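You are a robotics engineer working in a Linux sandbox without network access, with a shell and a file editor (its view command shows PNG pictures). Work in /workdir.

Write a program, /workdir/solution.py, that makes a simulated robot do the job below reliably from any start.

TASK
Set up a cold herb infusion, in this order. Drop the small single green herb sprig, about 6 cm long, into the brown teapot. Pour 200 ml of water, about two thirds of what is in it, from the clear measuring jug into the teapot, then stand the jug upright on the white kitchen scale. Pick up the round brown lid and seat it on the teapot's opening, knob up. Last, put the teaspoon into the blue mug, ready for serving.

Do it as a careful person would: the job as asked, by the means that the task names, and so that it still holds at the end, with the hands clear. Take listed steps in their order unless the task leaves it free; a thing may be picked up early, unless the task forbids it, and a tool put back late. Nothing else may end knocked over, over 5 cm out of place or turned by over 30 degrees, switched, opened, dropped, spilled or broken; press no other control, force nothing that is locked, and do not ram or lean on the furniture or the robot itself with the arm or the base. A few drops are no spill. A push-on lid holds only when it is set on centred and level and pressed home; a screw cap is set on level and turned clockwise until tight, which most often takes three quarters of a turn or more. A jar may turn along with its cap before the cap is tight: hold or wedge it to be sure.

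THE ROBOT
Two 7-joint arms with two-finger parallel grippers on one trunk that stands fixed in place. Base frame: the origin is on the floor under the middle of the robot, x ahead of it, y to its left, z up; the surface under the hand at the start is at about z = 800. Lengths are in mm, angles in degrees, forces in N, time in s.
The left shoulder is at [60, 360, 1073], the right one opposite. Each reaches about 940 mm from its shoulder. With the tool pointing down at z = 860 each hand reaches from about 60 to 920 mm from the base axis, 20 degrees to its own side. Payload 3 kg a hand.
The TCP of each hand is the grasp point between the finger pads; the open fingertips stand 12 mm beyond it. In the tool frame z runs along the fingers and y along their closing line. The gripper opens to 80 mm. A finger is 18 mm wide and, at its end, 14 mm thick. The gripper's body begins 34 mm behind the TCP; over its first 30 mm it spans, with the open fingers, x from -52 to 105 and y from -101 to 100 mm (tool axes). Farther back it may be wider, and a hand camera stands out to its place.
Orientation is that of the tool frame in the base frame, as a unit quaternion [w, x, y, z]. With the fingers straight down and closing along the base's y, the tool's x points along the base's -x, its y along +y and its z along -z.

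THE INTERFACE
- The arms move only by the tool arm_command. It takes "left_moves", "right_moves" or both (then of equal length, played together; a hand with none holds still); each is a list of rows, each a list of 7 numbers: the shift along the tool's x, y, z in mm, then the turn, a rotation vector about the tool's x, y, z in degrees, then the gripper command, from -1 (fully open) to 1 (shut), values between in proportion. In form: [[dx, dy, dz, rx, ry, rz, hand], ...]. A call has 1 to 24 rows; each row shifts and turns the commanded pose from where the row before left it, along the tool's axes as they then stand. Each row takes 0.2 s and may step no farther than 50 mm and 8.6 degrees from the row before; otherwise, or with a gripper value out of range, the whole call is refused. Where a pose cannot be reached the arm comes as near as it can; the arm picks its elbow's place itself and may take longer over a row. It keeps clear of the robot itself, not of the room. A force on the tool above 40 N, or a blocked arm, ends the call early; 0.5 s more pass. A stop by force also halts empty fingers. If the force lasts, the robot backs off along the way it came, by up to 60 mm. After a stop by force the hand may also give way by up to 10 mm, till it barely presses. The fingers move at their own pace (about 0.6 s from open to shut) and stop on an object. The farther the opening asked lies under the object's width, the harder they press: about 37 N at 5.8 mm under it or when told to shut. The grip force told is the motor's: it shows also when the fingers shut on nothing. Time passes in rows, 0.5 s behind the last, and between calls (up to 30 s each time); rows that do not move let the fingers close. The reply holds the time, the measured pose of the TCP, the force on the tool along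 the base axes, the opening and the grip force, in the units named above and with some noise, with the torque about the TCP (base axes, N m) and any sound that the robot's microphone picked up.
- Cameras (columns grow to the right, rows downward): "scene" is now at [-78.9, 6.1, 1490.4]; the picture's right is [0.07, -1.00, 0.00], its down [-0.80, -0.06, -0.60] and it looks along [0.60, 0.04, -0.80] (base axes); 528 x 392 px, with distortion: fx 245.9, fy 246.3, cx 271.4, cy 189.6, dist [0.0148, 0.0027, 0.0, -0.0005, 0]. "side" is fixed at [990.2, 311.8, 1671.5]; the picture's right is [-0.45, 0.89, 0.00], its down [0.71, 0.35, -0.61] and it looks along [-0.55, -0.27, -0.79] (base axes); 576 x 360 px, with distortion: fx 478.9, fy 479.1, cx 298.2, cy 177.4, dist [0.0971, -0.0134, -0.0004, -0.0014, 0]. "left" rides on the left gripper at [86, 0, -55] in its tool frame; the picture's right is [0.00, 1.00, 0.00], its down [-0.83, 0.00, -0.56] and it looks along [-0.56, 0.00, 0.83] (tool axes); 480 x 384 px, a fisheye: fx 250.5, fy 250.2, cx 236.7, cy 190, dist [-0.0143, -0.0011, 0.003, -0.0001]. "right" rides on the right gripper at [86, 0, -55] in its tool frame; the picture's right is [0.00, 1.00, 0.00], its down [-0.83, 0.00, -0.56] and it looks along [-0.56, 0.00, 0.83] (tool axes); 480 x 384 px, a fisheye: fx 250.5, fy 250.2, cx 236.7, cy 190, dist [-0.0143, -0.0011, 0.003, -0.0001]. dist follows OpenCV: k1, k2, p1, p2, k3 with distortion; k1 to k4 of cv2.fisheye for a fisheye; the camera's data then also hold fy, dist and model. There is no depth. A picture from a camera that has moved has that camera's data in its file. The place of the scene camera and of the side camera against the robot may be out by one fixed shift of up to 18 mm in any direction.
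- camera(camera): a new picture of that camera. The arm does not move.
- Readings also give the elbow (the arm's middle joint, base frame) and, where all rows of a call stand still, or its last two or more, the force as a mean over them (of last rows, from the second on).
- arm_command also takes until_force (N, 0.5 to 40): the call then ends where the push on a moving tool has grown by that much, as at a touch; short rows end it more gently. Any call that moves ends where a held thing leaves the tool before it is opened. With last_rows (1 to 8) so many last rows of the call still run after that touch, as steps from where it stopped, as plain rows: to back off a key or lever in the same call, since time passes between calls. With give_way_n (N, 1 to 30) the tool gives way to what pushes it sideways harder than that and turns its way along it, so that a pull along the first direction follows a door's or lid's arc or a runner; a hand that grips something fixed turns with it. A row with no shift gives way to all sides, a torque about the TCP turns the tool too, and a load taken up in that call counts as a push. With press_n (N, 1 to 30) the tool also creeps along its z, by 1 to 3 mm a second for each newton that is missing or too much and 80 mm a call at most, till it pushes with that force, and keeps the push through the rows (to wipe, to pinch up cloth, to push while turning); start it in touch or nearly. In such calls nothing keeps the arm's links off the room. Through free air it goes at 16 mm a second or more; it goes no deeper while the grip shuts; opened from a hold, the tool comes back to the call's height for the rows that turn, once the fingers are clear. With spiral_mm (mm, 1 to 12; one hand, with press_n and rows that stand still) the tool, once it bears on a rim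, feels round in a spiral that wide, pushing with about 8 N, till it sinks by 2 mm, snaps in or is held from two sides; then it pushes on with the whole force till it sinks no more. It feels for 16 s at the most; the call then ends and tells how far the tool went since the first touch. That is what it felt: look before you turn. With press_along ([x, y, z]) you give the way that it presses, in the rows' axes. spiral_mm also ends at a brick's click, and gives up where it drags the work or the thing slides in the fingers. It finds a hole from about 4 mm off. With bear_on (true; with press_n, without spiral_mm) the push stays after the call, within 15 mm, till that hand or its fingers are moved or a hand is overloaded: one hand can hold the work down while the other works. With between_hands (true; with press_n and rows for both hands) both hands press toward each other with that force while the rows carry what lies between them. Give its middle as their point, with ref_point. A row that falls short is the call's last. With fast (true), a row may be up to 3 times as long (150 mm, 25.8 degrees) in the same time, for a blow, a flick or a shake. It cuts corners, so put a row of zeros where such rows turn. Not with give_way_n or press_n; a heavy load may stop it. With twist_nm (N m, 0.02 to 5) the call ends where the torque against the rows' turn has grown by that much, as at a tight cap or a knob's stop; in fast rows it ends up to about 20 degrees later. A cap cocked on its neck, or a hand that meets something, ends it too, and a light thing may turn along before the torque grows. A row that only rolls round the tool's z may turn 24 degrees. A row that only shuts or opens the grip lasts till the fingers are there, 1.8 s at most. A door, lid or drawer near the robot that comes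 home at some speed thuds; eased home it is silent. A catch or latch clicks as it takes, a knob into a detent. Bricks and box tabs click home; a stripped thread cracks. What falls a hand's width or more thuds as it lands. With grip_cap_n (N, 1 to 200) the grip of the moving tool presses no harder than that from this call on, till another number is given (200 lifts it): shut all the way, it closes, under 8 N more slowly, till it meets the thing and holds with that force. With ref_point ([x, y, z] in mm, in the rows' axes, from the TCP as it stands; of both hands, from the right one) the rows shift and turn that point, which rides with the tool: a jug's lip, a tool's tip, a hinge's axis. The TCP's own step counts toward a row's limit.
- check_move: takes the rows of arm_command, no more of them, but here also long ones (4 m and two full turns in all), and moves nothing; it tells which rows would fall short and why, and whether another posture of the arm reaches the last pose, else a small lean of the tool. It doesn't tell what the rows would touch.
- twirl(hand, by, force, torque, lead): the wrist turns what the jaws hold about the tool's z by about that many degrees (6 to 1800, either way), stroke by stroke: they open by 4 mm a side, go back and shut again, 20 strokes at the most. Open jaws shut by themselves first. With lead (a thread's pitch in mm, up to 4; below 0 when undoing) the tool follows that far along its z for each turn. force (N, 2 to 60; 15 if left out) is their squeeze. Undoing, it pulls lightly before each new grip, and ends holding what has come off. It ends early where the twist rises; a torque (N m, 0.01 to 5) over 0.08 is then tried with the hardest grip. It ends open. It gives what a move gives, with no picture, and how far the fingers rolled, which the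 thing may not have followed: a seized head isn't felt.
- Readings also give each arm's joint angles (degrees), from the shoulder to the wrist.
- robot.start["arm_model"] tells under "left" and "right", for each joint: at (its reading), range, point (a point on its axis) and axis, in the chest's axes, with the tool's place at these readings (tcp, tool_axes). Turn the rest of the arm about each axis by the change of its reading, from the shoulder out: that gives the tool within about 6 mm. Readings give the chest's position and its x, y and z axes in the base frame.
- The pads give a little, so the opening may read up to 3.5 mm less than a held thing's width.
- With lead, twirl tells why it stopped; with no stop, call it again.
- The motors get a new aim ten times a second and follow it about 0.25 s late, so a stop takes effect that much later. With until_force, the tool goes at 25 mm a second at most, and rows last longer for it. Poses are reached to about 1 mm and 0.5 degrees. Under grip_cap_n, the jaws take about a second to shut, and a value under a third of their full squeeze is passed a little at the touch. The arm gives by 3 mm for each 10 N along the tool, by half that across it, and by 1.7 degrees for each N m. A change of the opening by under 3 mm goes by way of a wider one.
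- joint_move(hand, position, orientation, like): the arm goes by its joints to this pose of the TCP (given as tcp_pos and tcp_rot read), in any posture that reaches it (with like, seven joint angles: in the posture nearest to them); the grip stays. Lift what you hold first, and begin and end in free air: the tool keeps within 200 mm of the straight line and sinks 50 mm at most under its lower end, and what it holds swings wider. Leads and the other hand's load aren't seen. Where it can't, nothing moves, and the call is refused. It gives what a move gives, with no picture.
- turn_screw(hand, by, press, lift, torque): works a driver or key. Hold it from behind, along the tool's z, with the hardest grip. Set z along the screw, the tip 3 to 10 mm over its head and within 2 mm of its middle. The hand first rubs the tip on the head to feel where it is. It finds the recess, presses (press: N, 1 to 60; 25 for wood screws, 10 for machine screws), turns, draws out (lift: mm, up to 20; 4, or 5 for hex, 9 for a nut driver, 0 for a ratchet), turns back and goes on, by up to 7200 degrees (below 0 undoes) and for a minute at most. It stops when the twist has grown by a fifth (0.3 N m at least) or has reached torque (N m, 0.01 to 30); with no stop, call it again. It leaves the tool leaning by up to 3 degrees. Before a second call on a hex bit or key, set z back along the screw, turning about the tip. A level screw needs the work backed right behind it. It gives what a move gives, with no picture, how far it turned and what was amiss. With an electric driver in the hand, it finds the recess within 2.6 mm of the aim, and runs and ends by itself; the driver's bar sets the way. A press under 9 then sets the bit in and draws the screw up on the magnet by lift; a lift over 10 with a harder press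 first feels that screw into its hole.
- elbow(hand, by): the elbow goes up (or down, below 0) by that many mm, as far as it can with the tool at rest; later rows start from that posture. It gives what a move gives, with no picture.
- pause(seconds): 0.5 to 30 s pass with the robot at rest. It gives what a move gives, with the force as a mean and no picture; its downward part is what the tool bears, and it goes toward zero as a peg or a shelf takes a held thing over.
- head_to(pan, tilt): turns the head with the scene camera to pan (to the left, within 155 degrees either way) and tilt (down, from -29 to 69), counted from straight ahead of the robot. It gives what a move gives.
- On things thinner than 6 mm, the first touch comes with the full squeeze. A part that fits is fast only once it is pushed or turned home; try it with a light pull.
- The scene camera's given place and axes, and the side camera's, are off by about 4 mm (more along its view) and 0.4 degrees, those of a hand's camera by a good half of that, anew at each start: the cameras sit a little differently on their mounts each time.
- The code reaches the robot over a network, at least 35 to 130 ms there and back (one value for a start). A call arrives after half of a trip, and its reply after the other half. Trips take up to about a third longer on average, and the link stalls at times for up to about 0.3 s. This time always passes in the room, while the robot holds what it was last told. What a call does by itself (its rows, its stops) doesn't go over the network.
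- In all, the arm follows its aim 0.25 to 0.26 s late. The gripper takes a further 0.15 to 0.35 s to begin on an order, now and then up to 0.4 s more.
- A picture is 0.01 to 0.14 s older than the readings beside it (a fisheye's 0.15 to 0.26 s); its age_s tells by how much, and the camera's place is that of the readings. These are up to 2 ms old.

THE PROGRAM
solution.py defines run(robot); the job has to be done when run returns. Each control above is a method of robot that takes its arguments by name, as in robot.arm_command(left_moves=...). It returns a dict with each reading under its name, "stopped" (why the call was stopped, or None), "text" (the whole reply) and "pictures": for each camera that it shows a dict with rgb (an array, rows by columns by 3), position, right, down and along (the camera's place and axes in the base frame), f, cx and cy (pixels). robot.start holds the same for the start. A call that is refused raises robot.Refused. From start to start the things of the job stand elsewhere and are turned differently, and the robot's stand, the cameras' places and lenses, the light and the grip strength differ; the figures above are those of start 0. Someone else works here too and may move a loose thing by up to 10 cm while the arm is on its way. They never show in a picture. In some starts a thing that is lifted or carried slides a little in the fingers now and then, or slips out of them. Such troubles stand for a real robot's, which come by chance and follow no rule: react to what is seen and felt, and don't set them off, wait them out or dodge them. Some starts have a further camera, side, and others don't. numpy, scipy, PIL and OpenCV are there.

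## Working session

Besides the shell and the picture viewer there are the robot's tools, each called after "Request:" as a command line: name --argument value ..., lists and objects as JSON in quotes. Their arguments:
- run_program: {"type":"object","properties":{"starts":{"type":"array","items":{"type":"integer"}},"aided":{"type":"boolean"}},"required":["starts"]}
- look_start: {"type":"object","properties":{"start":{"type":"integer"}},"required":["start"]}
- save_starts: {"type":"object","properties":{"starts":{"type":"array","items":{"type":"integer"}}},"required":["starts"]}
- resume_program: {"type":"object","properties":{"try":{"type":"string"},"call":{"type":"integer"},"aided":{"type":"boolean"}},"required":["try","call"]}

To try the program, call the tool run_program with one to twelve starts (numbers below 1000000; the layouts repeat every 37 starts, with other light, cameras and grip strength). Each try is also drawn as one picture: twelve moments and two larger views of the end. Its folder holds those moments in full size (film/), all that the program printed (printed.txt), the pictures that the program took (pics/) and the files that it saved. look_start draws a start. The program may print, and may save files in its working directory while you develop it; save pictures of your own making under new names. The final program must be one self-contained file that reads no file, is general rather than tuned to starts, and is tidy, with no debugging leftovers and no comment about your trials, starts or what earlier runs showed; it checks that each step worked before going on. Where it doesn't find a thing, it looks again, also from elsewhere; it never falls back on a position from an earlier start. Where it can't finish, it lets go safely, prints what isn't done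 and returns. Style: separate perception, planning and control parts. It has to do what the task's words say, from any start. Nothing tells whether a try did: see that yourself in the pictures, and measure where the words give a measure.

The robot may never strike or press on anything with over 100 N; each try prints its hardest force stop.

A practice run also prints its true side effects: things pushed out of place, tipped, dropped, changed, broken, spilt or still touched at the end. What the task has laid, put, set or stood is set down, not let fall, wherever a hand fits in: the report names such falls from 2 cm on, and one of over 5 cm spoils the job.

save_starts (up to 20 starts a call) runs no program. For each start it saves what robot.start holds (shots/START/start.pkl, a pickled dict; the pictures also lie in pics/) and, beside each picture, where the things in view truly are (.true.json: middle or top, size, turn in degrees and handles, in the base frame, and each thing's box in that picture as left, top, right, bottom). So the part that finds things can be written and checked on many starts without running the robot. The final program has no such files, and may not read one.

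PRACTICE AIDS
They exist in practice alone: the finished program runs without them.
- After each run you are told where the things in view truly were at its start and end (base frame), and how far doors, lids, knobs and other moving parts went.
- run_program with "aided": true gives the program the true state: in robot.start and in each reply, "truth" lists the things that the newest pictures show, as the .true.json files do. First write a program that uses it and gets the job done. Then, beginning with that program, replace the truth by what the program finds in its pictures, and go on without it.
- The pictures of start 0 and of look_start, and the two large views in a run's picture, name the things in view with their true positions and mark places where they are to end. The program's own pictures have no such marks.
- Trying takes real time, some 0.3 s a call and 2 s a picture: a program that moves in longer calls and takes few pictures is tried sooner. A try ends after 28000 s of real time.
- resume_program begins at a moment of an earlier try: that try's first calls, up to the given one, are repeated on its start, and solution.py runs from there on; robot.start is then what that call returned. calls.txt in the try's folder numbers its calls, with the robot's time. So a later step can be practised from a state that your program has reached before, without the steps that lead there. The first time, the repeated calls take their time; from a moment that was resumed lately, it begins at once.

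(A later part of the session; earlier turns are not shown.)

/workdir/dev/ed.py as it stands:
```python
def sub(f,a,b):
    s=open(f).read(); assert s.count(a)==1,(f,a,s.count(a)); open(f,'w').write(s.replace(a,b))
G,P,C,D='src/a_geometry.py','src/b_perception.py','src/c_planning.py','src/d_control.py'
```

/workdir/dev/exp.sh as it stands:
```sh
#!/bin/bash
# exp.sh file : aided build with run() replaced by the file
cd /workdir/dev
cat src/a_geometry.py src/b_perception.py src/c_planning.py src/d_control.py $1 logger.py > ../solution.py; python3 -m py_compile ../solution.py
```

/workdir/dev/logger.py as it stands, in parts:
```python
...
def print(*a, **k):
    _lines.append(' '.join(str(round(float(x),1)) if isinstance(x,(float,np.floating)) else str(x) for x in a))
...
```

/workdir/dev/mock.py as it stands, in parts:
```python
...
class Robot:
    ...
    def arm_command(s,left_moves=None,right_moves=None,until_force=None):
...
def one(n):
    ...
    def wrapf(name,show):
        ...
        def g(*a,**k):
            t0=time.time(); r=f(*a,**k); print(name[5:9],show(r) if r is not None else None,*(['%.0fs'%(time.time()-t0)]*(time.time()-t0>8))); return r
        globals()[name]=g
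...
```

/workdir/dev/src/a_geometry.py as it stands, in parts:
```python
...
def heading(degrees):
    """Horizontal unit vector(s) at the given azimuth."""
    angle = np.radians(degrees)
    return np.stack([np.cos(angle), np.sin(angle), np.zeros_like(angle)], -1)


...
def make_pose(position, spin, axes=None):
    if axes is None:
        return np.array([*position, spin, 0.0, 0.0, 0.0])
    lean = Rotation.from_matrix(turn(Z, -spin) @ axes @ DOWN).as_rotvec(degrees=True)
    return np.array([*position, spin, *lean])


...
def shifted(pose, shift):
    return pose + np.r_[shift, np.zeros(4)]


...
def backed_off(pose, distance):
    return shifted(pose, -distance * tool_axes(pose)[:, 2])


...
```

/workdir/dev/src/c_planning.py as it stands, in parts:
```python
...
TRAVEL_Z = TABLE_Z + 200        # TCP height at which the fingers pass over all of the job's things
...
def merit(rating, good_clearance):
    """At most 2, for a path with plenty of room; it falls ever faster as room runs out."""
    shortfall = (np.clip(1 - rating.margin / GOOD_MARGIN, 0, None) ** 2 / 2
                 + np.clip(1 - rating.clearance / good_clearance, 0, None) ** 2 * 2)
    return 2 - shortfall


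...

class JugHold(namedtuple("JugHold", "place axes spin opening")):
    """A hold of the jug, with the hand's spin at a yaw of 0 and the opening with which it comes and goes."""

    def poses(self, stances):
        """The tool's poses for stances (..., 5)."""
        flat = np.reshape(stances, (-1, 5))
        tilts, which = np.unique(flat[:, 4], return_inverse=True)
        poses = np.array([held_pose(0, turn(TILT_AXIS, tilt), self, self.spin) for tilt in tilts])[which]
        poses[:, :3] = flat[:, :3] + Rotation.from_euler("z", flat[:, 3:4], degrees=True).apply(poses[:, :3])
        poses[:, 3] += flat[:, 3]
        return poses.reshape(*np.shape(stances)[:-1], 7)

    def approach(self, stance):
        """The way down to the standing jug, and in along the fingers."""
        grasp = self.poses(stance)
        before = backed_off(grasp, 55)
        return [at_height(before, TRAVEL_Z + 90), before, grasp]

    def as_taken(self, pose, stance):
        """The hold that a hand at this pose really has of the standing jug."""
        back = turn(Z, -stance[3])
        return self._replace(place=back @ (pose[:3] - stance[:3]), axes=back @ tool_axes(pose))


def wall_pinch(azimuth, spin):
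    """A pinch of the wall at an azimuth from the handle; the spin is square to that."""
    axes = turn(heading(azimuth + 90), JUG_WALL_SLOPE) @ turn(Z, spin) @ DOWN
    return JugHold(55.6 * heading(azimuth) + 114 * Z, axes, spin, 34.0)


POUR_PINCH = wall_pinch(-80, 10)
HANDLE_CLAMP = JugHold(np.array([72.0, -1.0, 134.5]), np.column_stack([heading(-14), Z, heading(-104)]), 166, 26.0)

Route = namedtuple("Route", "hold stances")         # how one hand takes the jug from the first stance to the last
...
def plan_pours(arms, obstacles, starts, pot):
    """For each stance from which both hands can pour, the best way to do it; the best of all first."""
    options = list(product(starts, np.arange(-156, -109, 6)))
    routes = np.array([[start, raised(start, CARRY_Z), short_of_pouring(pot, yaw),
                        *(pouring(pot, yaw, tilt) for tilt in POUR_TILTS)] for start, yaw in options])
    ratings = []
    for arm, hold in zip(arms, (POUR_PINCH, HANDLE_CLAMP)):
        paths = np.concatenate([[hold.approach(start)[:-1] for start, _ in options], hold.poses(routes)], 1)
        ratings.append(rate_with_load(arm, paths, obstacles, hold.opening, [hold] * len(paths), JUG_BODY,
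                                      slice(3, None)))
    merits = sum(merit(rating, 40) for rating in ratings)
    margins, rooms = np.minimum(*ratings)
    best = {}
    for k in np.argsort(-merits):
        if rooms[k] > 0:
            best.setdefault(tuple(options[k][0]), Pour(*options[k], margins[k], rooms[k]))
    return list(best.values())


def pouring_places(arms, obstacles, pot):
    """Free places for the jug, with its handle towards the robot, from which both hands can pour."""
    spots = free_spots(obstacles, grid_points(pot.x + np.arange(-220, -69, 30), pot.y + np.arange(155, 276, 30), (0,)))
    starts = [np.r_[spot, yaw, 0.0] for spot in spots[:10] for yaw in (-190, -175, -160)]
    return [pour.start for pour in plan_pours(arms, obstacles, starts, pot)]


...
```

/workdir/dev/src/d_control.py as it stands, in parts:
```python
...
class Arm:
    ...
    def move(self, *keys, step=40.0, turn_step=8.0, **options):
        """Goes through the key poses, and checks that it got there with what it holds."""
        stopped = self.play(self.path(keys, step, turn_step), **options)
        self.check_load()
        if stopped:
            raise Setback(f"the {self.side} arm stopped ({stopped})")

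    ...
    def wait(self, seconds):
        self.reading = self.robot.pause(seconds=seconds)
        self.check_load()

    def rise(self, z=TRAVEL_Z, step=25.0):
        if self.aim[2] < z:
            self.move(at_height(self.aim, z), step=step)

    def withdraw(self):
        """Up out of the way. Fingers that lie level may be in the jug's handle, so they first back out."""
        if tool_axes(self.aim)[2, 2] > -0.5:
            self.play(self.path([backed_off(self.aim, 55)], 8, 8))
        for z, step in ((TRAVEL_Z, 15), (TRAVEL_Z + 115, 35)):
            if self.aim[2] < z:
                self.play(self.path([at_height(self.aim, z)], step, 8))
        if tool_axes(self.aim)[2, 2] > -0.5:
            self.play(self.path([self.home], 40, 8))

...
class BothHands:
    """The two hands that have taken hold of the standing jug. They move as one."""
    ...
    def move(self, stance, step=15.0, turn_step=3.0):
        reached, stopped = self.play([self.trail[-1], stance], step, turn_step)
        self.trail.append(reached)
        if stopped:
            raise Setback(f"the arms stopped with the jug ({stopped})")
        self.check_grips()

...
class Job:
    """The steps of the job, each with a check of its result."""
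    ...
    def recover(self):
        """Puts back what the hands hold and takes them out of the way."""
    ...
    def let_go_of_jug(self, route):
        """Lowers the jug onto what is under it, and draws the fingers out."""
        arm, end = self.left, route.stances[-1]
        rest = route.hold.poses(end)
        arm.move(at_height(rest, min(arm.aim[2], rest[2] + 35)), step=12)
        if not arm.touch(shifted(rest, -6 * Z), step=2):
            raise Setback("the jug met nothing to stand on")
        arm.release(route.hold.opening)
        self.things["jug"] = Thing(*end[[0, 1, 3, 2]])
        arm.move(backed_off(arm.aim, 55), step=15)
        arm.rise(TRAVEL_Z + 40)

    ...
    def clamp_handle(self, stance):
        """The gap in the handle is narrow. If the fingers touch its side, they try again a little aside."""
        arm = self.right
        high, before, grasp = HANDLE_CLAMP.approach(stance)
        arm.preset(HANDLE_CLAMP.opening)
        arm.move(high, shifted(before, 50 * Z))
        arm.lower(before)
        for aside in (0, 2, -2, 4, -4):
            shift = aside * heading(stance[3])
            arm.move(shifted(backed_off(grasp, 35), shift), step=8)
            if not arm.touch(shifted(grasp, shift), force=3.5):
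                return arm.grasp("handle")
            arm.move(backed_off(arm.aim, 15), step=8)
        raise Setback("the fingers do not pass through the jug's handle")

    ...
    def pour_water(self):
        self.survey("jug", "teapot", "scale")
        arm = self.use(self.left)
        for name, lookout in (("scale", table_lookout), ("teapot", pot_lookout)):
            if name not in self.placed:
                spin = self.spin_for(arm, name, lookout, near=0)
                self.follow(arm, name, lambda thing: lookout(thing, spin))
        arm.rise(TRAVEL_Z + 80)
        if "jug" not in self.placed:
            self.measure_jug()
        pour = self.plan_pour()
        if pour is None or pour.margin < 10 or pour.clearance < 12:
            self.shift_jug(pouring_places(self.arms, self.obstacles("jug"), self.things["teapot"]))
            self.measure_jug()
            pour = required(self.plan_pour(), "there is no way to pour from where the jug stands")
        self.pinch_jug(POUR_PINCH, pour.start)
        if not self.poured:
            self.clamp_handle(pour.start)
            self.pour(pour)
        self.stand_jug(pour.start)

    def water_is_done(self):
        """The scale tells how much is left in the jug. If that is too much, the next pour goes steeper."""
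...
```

```bash
cd /workdir/dev && python3 - <<'EOF'
from ed import *
sub(C,'''"place axes spin opening")):
    """A hold of the jug, with the hand's spin at a yaw of 0 and the opening with which it comes and goes."""''','''"place axes spin opening entry")):
    """A hold of the jug, with the hand's spin at a yaw of 0, and the opening and the distance with which the
    fingers slide in."""''')
sub(C,'before = backed_off(grasp, 55)','before = backed_off(grasp, self.entry)')
sub(C,'axes, spin, 34.0)','axes, spin, 34.0, 55.0)')
sub(C,'''HANDLE_CLAMP = JugHold(np.array([72.0, -1.0, 134.5]), np.column_stack([heading(-14), Z, heading(-104)]), 166, 26.0)''',
'''HANDLE_CLAMP = JugHold(np.array([72.0, -1.0, 134.5]), np.column_stack([heading(-14), Z, heading(-104)]),
                       spin=166, opening=26.0, entry=36.0)''')
sub(C,'''    merits = sum(merit(rating, 40) for rating in ratings)
    margins, rooms = np.minimum(*ratings)
''','''    margins, rooms = np.minimum(*ratings)
    # Two arms on one jug have to keep well away from their limits.
    merits = sum(merit(rating, 22) for rating in ratings) + np.minimum(margins, 12) / 4
''')
sub(C,"for spot in spots[:10] for yaw in (-190, -175, -160)]","for spot in spots[:20] for yaw in (-182, -172, -162)]")
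sub(C,"np.arange(-156, -109, 6)","np.arange(-152, -119, 8)")
sub(D,"backed_off(self.aim, 55)], 8, 8))","backed_off(self.aim, HANDLE_CLAMP.entry)], 8, 8))")
sub(D,"arm.move(shifted(backed_off(grasp, 35), shift), step=8)","arm.move(shifted(before, shift), step=8)")
sub(D,"            arm.move(backed_off(arm.aim, 15), step=8)\n","            arm.move(shifted(before, shift), step=8)\n")
sub(D,"arm.move(backed_off(arm.aim, 55), step=15)","arm.move(backed_off(arm.aim, route.hold.entry), step=15)")
sub(D,"        arm.rise(TRAVEL_Z + 80)\n","        arm.move(make_pose((*self.things[\"jug\"][:2], TRAVEL_Z + 80), spin))\n")
sub(D,"pour.clearance < 12","pour.clearance < 10")
sub('mock.py',"*(time.time()-t0>8)","*(time.time()-t0>12)")
EOF
time TB=1 python3 mock.py 0 | sed 's/ *$//; s/|lid_.*serv [0-9]*$//; s/pour -|//'
```

```text
 0/0 m16 spri 30|pour 50:-130,245,-172,-144,19,25|rout l12 t101|pour 1:-130,245,-172,-144,17,25|rout l30 t40
 1/0 m18 spri 22|pour 50:-100,185,-182,-128,18,23|rout l12 t-2|pour 1:-100,185,-182,-144,18,23|rout l30 t60
 2/0 m20 spri 19|pour 51:-130,155,-172,-136,20,25|rout l12 t-75|pour 1:-130,155,-172,-144,20,25|rout l30 t40
 3/0 m19 spri 30|pour 51:-160,245,-162,-128,19,25|rout l12 t-154|pour 1:-160,245,-162,-128,19,25|rout l30 t40
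 4/0 m17 spri 41|pour 48:-130,245,-172,-144,19,25|rout l12 t121|pour 1:-130,245,-172,-144,17,25|rout l30 t40
 5/0 m16 spri 30|pour 51:-160,245,-162,-128,18,25|rout l12 t100|pour 1:-160,245,-162,-128,16,25|rout l30 t40
 6/0 m21 spri 24|pour 49:-100,245,-172,-144,20,24|rout l12 t-82|pour 1:-100,245,-172,-144,21,24|rout l30 t40
 7/0 m22 spri 27|pour 51:-160,155,-172,-128,22,25|rout l12 t-82|pour 1:-160,155,-172,-128,22,25|rout l30 t40
 8/0 m28 spri 27|pour 50:-100,245,-172,-128,26,24|rout l12 t-171|pour 1:-100,245,-172,-128,27,24|rout l30 t40
 9/0 m19 spri 15|pour 1:-128,229,-187,-144,2,25|pour 50:-100,155,-182,-128,18,25|rout l12 t5|pour 1:-100,155,-182,-144,18,25|rout l30 t120
10/0 m19 spri 31|pour 48:-70,245,-182,-136,19,25|rout l12 t-9|pour 1:-70,245,-182,-144,19,25|rout l30 t60
11/0 m18 spri 26|pour 1:-18,232,-190,-152,8,17|pour 41:-100,155,-172,-128,19,10|rout l12 t18|pour 1:-100,155,-172,-152,19,10|rout l30 t40
12/0 m19 spri 15|pour 1:-159,211,-166,-128,19,25|rout l30 t40
13/0 m19 spri 21|pour 51:-100,155,-182,-136,19,25|rout l12 t-92|pour 1:-100,155,-182,-144,19,25|rout l30 t60
14/0 m19 spri 45|pour 51:-130,155,-172,-136,20,23|rout l12 t8|pour 1:-130,155,-172,-144,19,23|rout l30 t40
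15/0 m11 spri 24|pour 1:-37,178,-193,-144,11,25|rout l30 t60
16/0 m21 spri 5|pour 51:-100,185,-182,-128,21,24|rout l12 t98|pour 1:-100,185,-182,-144,21,24|rout l30 t60
17/0 m16 spri 69|pour 49:-70,185,-182,-128,16,22|rout l12 t-153|pour 1:-70,185,-182,-144,16,22|rout l30 t60
18/0 m19 spri 23|pour 51:-130,155,-172,-136,20,25|rout l12 t-82|pour 1:-130,155,-172,-144,19,25|rout l30 t40
19/0 m22 spri 31|pour 51:-100,245,-172,-120,21,24|rout l12 t-94|pour 1:-100,245,-172,-144,22,24|rout l30 t40
20/0 m14 spri 51|pour 1:-10,193,-192,-144,13,13|rout l30 t60
21/0 m10 spri 22|pour 43:-70,155,-172,-144,15,25|rout l154 t181|pour 1:-70,155,-172,-152,11,25|rout l30 t40
22/0 m22 spri 46|pour 49:-100,245,-172,-144,21,24|rout l12 t-150|pour 1:-100,245,-172,-144,22,24|rout l30 t40
23/0 m21 spri 26|pour 50:-100,245,-172,-144,21,24|rout l12 t-98|pour 1:-100,245,-172,-144,21,24|rout l30 t40
24/0 m20 spri 58|pour 51:-130,155,-172,-136,20,25|rout l12 t-207|pour 1:-130,155,-172,-144,20,25|rout l30 t40
25/0 m20 spri 10|pour 49:-100,245,-172,-120,20,24|rout l12 t-82|pour 1:-100,245,-172,-144,21,24|rout l30 t40
26/0 m19 spri 40|pour 51:-130,155,-172,-136,18,25|rout l12 t-157|pour 1:-130,155,-172,-144,19,25|rout l30 t40
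27/0 m17 spri 41|pour 39:-100,275,-182,-136,17,11|rout l32 t-173|pour 1:-100,275,-182,-128,17,11|rout l30 t60
28/0 m21 spri 9|pour 51:-100,245,-172,-144,19,24|rout l12 t-85|pour 1:-100,245,-172,-144,21,24|rout l30 t40
29/0 m12 spri 28|pour 43:-100,215,-172,-144,15,23|rout l12 t171|pour 1:-100,215,-172,-144,12,23|rout l30 t40
30/0 m22 spri 40|pour 40:-130,155,-172,-136,22,12|rout l32 t-104|pour 1:-130,155,-172,-144,22,12|rout l30 t80
31/0 m21 spri 20|pour 51:-130,155,-182,-128,21,24|rout l12 t-87|pour 1:-130,155,-182,-128,21,24|rout l30 t60
32/0 m15 spri 36|pour 1:-34,160,-190,-128,15,16|rout l30 t60
33/0 m16 spri 51|pour 46:-100,245,-172,-136,15,24|rout l12 t-85|pour 1:-100,245,-172,-144,16,24|rout l30 t40
34/0 m21 spri 26|pour 43:-160,155,-162,-128,21,25|rout l32 t160|pour 1:-160,155,-162,-128,21,25|rout l50 t40
35/0 m23 spri 32|pour 51:-100,185,-182,-128,23,25|rout l12 t-161|pour 1:-100,185,-182,-128,23,25|rout l30 t60
36/0 m11 spri 30|pour 45:-100,215,-172,-128,15,23|rout l12 t113|pour 1:-100,215,-172,-144,12,23|rout l30 t40
real	6m31.254s
user	12m20.156s
sys	0m3.982s
```

```bash
cd /workdir/dev && cat > exp_two.py <<'EOF'

def show(tag, r):
    j = TRUE['measuring jug']
    print(tag, 'w', r['left_grip_width'], r['right_grip_width'], 'tilt', j['tilt'], 'z', j['foot_top_z'][0], 'F', *np.round(r['left_wrist_force']).astype(int), '/', *np.round(r['right_wrist_force']).astype(int), 'T', round(np.linalg.norm(r['left_torque']), 2), round(np.linalg.norm(r['right_torque']), 2), r.get('heard', ''), (r['stopped'] or '')[:60])
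_mv = BothHands.move
def _move(self, stance, **k):
    L, R = self.holds
    if len(self.trail) == 1: show('shut', R.reading)
    _mv(self, stance, **k); show('t%.0f' % stance[4], L.reading)
    if len(self.trail) == 2 or stance[4] == 52:
        for arm, d in ((L, 12), (R, 12)):
            w = arm.opening
            show('loose ' + arm.side, arm.robot.arm_command(**{arm.side + '_moves': [[0.1, 0, 0, 0, 0, 0, 1 - (w + d) / 40]] * 3}))
            L.reading = R.reading = arm.robot.arm_command(**{arm.side + '_moves': [[-0.1, 0, 0, 0, 0, 0, 1]] * 3})
            L.wait(1); R.reading = L.reading
        show('tight', L.reading)
BothHands.move = _move
def run(robot):
    job = Job(robot)
    try:
        job.pour_water(); job.water_is_done()
    except Exception as why:
        print('ERR', __import__('traceback').format_exc()[-400:])
    job.recover()
TAIL = 3500
EOF
./exp.sh exp_two.py
```

```text
(no output)
```

Request:
run_program --starts '[12,14]' --aided true

```text
start 12: the program ran to its end; ended at 210 s after 106 calls; force stops 0; side effects: none; picture: runs/034_start12/film.png
truly, at the start (base frame, mm): marjoram sprig middle [478.0, 75.0, 806.0], turned 38.0 degrees; teapot middle [696.0, 0.0, 859.0], turned 0.0 degrees; measuring jug middle [526.0, 207.0, 872.0], turned -166.0 degrees; kitchen scale pan top [578.0, 400.0, 818.0], turned -90.0 degrees; teapot lid middle [485.0, -34.0, 820.0], turned -22.0 degrees; teaspoon middle [498.0, -263.0, 807.0], turned 31.0 degrees; mug middle [676.0, -264.0, 847.0], turned 54.0 degrees; kitchen scale tare button middle [474.0, 345.0, 819.0], slid to -0.0 (shut 0.0, open 2.0); kitchen scale middle [560.0, 400.0, 809.0], turned -90.0 degrees; bottle cap middle [758.0, 405.0, 913.0], turned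 3.0 degrees; lemon sign middle [844.0, 260.0, 928.0], turned -84.0 degrees; rose jar clasp middle [804.0, 162.0, 910.0], turned to 9.0 degrees (shut 184.0, open 9.0); bottle cap middle [803.0, 349.0, 913.0], turned 162.0 degrees; dropper cap middle [755.0, 447.0, 875.0], turned -117.0 degrees; bottle cap middle [797.0, 391.0, 894.0], turned 108.0 degrees
truly, at the end (base frame, mm): marjoram sprig middle [478.0, 75.0, 806.0], turned 38.0 degrees; teapot middle [696.0, 0.0, 859.0], turned 0.0 degrees; measuring jug middle [572.0, 386.0, 890.0], turned -127.0 degrees; kitchen scale pan top [578.0, 400.0, 818.0], turned -90.0 degrees; teapot lid middle [485.0, -34.0, 820.0], turned -22.0 degrees; teaspoon middle [498.0, -263.0, 807.0], turned 31.0 degrees; mug middle [676.0, -264.0, 847.0], turned 54.0 degrees; kitchen scale tare button middle [474.0, 345.0, 819.0], slid to -0.0 (shut 0.0, open 2.0); kitchen scale middle [560.0, 400.0, 809.0], turned -90.0 degrees; bottle cap middle [758.0, 405.0, 913.0], turned 3.0 degrees; flour scoop middle [610.0, -455.0, 821.0], turned 174.0 degrees; dropper cap middle [755.0, 447.0, 875.0], turned -117.0 degrees; dropper cap middle [783.0, 472.0, 875.0], turned -134.0 degrees; dropper cap middle [795.0, 430.0, 875.0], turned 73.0 degrees; bottle cap middle [803.0, 349.0, 913.0], turned 162.0 degrees; bottle cap middle [797.0, 391.0, 894.0], turned 108.0 degrees
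truly, parts that move: kitchen scale tare button slides from 0 (shut) to 2 (open) mm: -0 at the start, -0 to -0 on the way, -0 at the end; rose jar clasp turns from 184 (shut) to 9 (open) degrees: 9 at the start, 9 to 9 on the way, 9 at the end; chamomile jar clasp turns from 184 (shut) to 9 (open) degrees: 9 at the start, 9 to 9 on the way, 9 at the end; rose jar lid turns from 0 (shut) to 221 (open) degrees: 221 at the start, 221 to 221 on the way, 221 at the end; bottle drawer slides from 0 (shut) to 310 (open) mm: 0 at the start, 0 to 0 on the way, 0 at the end
shut w 3.1 10.5 tilt 0 z 800.0 F 0 0 0 / -1 1 0 T 0.1 0.3   | t0 w 3.1 10.4 tilt 0 z 952.0 F 4 0 -1 / -5 1 -3 T 0.2 0.4   | loose left w 15.0 10.4 tilt 1 z 952.0 F 0 -1 0 / 0 0 -4 T 0.1 0.3   | loose right w 3.1 22.3 tilt 1 z 950.0 F 0 1 0 / 0 0 0 T 0.2 0.0   | tight w 3.1 10.1 tilt 1 z 951.0 F 2 1 0 / -1 -1 0 T 0.1 0.2   | t0 w 2.8 10.2 tilt 0 z 954.0 F -2 -2 3 / 2 3 -8 T 0.1 0.4   | t0 w 2.8 10.2 tilt 0 z 954.0 F -2 -1 0 / 1 0 -4 T 0.1 0.3   | t20 w 2.8 10.1 tilt 19 z 914.0 F -1 0 -1 / -1 1 -2 T 0.1 0.2   | t40 w 2.8 10.1 tilt 39 z 880.0 F 0 1 -2 / -1 0 -2 T 0.2 0.2   | t52 w 2.8 10.1 tilt 51 z 870.0 F 1 3 -3 / -2 -2 -1 T 0.2 0.2   | loose left w 14.8 10.1 tilt 50 z 870.0 F 0 0 0 / 1 0 -3 T 0.1 0.1   | loose right w 2.9 21.9 tilt 50 z 868.0 F 0 0 -1 / 0 0 0 T 0.3 0.0   | tight w 2.9 10.2 tilt 50 z 868.0 F 1 1 0 / -2 -1 0 T 0.2 0.1   | t62 w 2.9 10.2 tilt 60 z 870.0 F 4 2 0 / -2 -2 0 T 0.2 0.1   | t68 w 2.9 10.2 tilt 66 z 877.0 F 4 0 0 / -3 -1 0 T 0.3 0.1   | t74 w 2.9 10.2 tilt 72 z 887.0 F 1 0 0 / -1 0 -2 T 0.1 0.1   | The scale shows 273 g: about 187 ml have left the jug.

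start 14: the program ran to its end; ended at 138 s after 68 calls; force stops 0; side effects: none; picture: runs/034_start14/film.png
truly, at the start (base frame, mm): marjoram sprig middle [387.0, 104.0, 806.0], turned -89.0 degrees; teapot middle [646.0, 0.0, 859.0], turned 0.0 degrees; measuring jug middle [624.0, 157.0, 872.0], turned 180.0 degrees; kitchen scale pan top [528.0, 400.0, 818.0], turned -90.0 degrees; teapot lid middle [420.0, -57.0, 820.0], turned 64.0 degrees; teaspoon middle [565.0, -144.0, 807.0], turned -139.0 degrees; mug middle [530.0, -309.0, 847.0], turned 5.0 degrees; lemon sign middle [794.0, 260.0, 928.0], turned -84.0 degrees; rose sign middle [833.0, 172.0, 929.0], turned -90.0 degrees; rose jar clasp middle [754.0, 162.0, 910.0], turned to 9.0 degrees (shut 184.0, open 9.0); bottle cap middle [753.0, 349.0, 913.0], turned 162.0 degrees; bottle cap middle [708.0, 405.0, 913.0], turned 3.0 degrees; bottle cap middle [747.0, 391.0, 894.0], turned 108.0 degrees; dropper cap middle [795.0, 348.0, 875.0], turned 160.0 degrees; dropper cap middle [705.0, 447.0, 875.0], turned -117.0 degrees; lemon jar middle [791.0, 265.0, 876.0], turned -90.0 degrees
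truly, at the end (base frame, mm): marjoram sprig middle [387.0, 104.0, 806.0], turned -89.0 degrees; teapot middle [646.0, 0.0, 859.0], turned 0.0 degrees; measuring jug middle [532.0, 272.0, 882.0], turned -177.0 degrees; kitchen scale pan top [528.0, 400.0, 818.0], turned -90.0 degrees; teapot lid middle [420.0, -57.0, 820.0], turned 64.0 degrees; teaspoon middle [565.0, -144.0, 807.0], turned -139.0 degrees; mug middle [530.0, -309.0, 847.0], turned 5.0 degrees; bottle cap middle [708.0, 405.0, 913.0], turned 3.0 degrees; dropper cap middle [705.0, 447.0, 875.0], turned -117.0 degrees; kitchen scale middle [510.0, 400.0, 809.0], turned -90.0 degrees; flour scoop middle [560.0, -455.0, 821.0], turned 174.0 degrees; dropper cap middle [733.0, 472.0, 875.0], turned -134.0 degrees; kitchen scale tare button middle [424.0, 345.0, 819.0], slid to -0.0 (shut 0.0, open 2.0); bottle cap middle [753.0, 349.0, 913.0], turned 162.0 degrees; dropper cap middle [745.0, 430.0, 875.0], turned 73.0 degrees; bottle cap middle [747.0, 391.0, 894.0], turned 108.0 degrees
truly, parts that move: rose jar clasp turns from 184 (shut) to 9 (open) degrees: 9 at the start, 9 to 9 on the way, 9 at the end; kitchen scale tare button slides from 0 (shut) to 2 (open) mm: -0 at the start, -0 to -0 on the way, -0 at the end; chamomile jar clasp turns from 184 (shut) to 9 (open) degrees: 9 at the start, 9 to 9 on the way, 9 at the end; rose jar lid turns from 0 (shut) to 221 (open) degrees: 221 at the start, 221 to 221 on the way, 221 at the end
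ERR ch_jug
    arm.move(grasp, step=4, until_force=4)
    ~~~~~~~~^^^^^^^^^^^^^^^^^^^^^^^^^^^^^^
  File "solution.py", line 1262, in move
    raise Setback(f"the {self.side} arm stopped ({stopped})")
<run_path>.Setback: the left arm stopped (stopped in row 2 (left hand): the force on the tool changed by as much as was asked; the commanded pose now lies on the row's line, as far along as the tool got)
```

```bash
cd /workdir/dev; ls; cp -r src src_v7a; wc -l src/*; ls ../runs | tail -5; ls ../runs/034_start14; cat ../runs/034_start14/out.txt | head -80
```

```text
aided_stub.py
build.sh
cam.py
chk.py
cl.pkl
common.py
data.py
ds.py
e1.py
e2.py
e3.py
e4.py
e5.py
e6.py
e7.py
e8.py
ed.py
exp.sh
exp_hook.py
exp_slip.py
exp_sprig.py
exp_tip.py
exp_two.py
f1.py
f10.py
f11.py
f12.py
f13.py
f14.py
f2.py
f3.py
f4.py
f5.py
f6.py
f7.py
f8.py
f9.py
final_v6.py
g1.py
g2.py
g3.py
g4.py
g5.py
g6.py
g7.py
h1.py
h2.py
h3.py
h4.py
j1.py
j2.py
j3.py
j4.py
kin0.py
lib0.py
logger.py
m1.py
m2.py
mock.py
plan_test.py
pt.py
pt2.py
resume_build.py
s1.py
s2.py
s3.py
sheet.py
slip.py
sp.py
src
src_v1
src_v2
src_v3
src_v4
src_v5
src_v6
t5.py
t6.py
t7.py
tr.py
v.png
v2.png
x0.py
x1.py
x2.py
x3.py
x4.py
  138 src/a_geometry.py
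  518 src/b_perception.py
  486 src/c_planning.py
  664 src/d_control.py
 1806 total
032_start14
033_start10
033_start14
034_start12
034_start14
calls.txt
film
film.png
log.pkl
out.txt
pics
printed.txt
solution.py
trace.pkl
# plan_pours []
# plan_pours [([548, 272, -172], -144, 21, 9)]
# best_route az-80 spin-170 lift32 [[639, 156, 179], [548, 272, 179], [548, 272, 188]]
# grasp jug 2.9 35.2
# touch let_go_of_jug True 24.1
# plan_pours [([544, 279, -164], -144, 18, 6)]
ERR ch_jug
    arm.move(grasp, step=4, until_force=4)
    ~~~~~~~~^^^^^^^^^^^^^^^^^^^^^^^^^^^^^^
  File "solution.py", line 1262, in move
    raise Setback(f"the {self.side} arm stopped ({stopped})")
<run_path>.Setback: the left arm stopped (stopped in row 2 (left hand): the force on the tool changed by as much as was asked; the commanded pose now lies on the row's line, as far along as the tool got)
```

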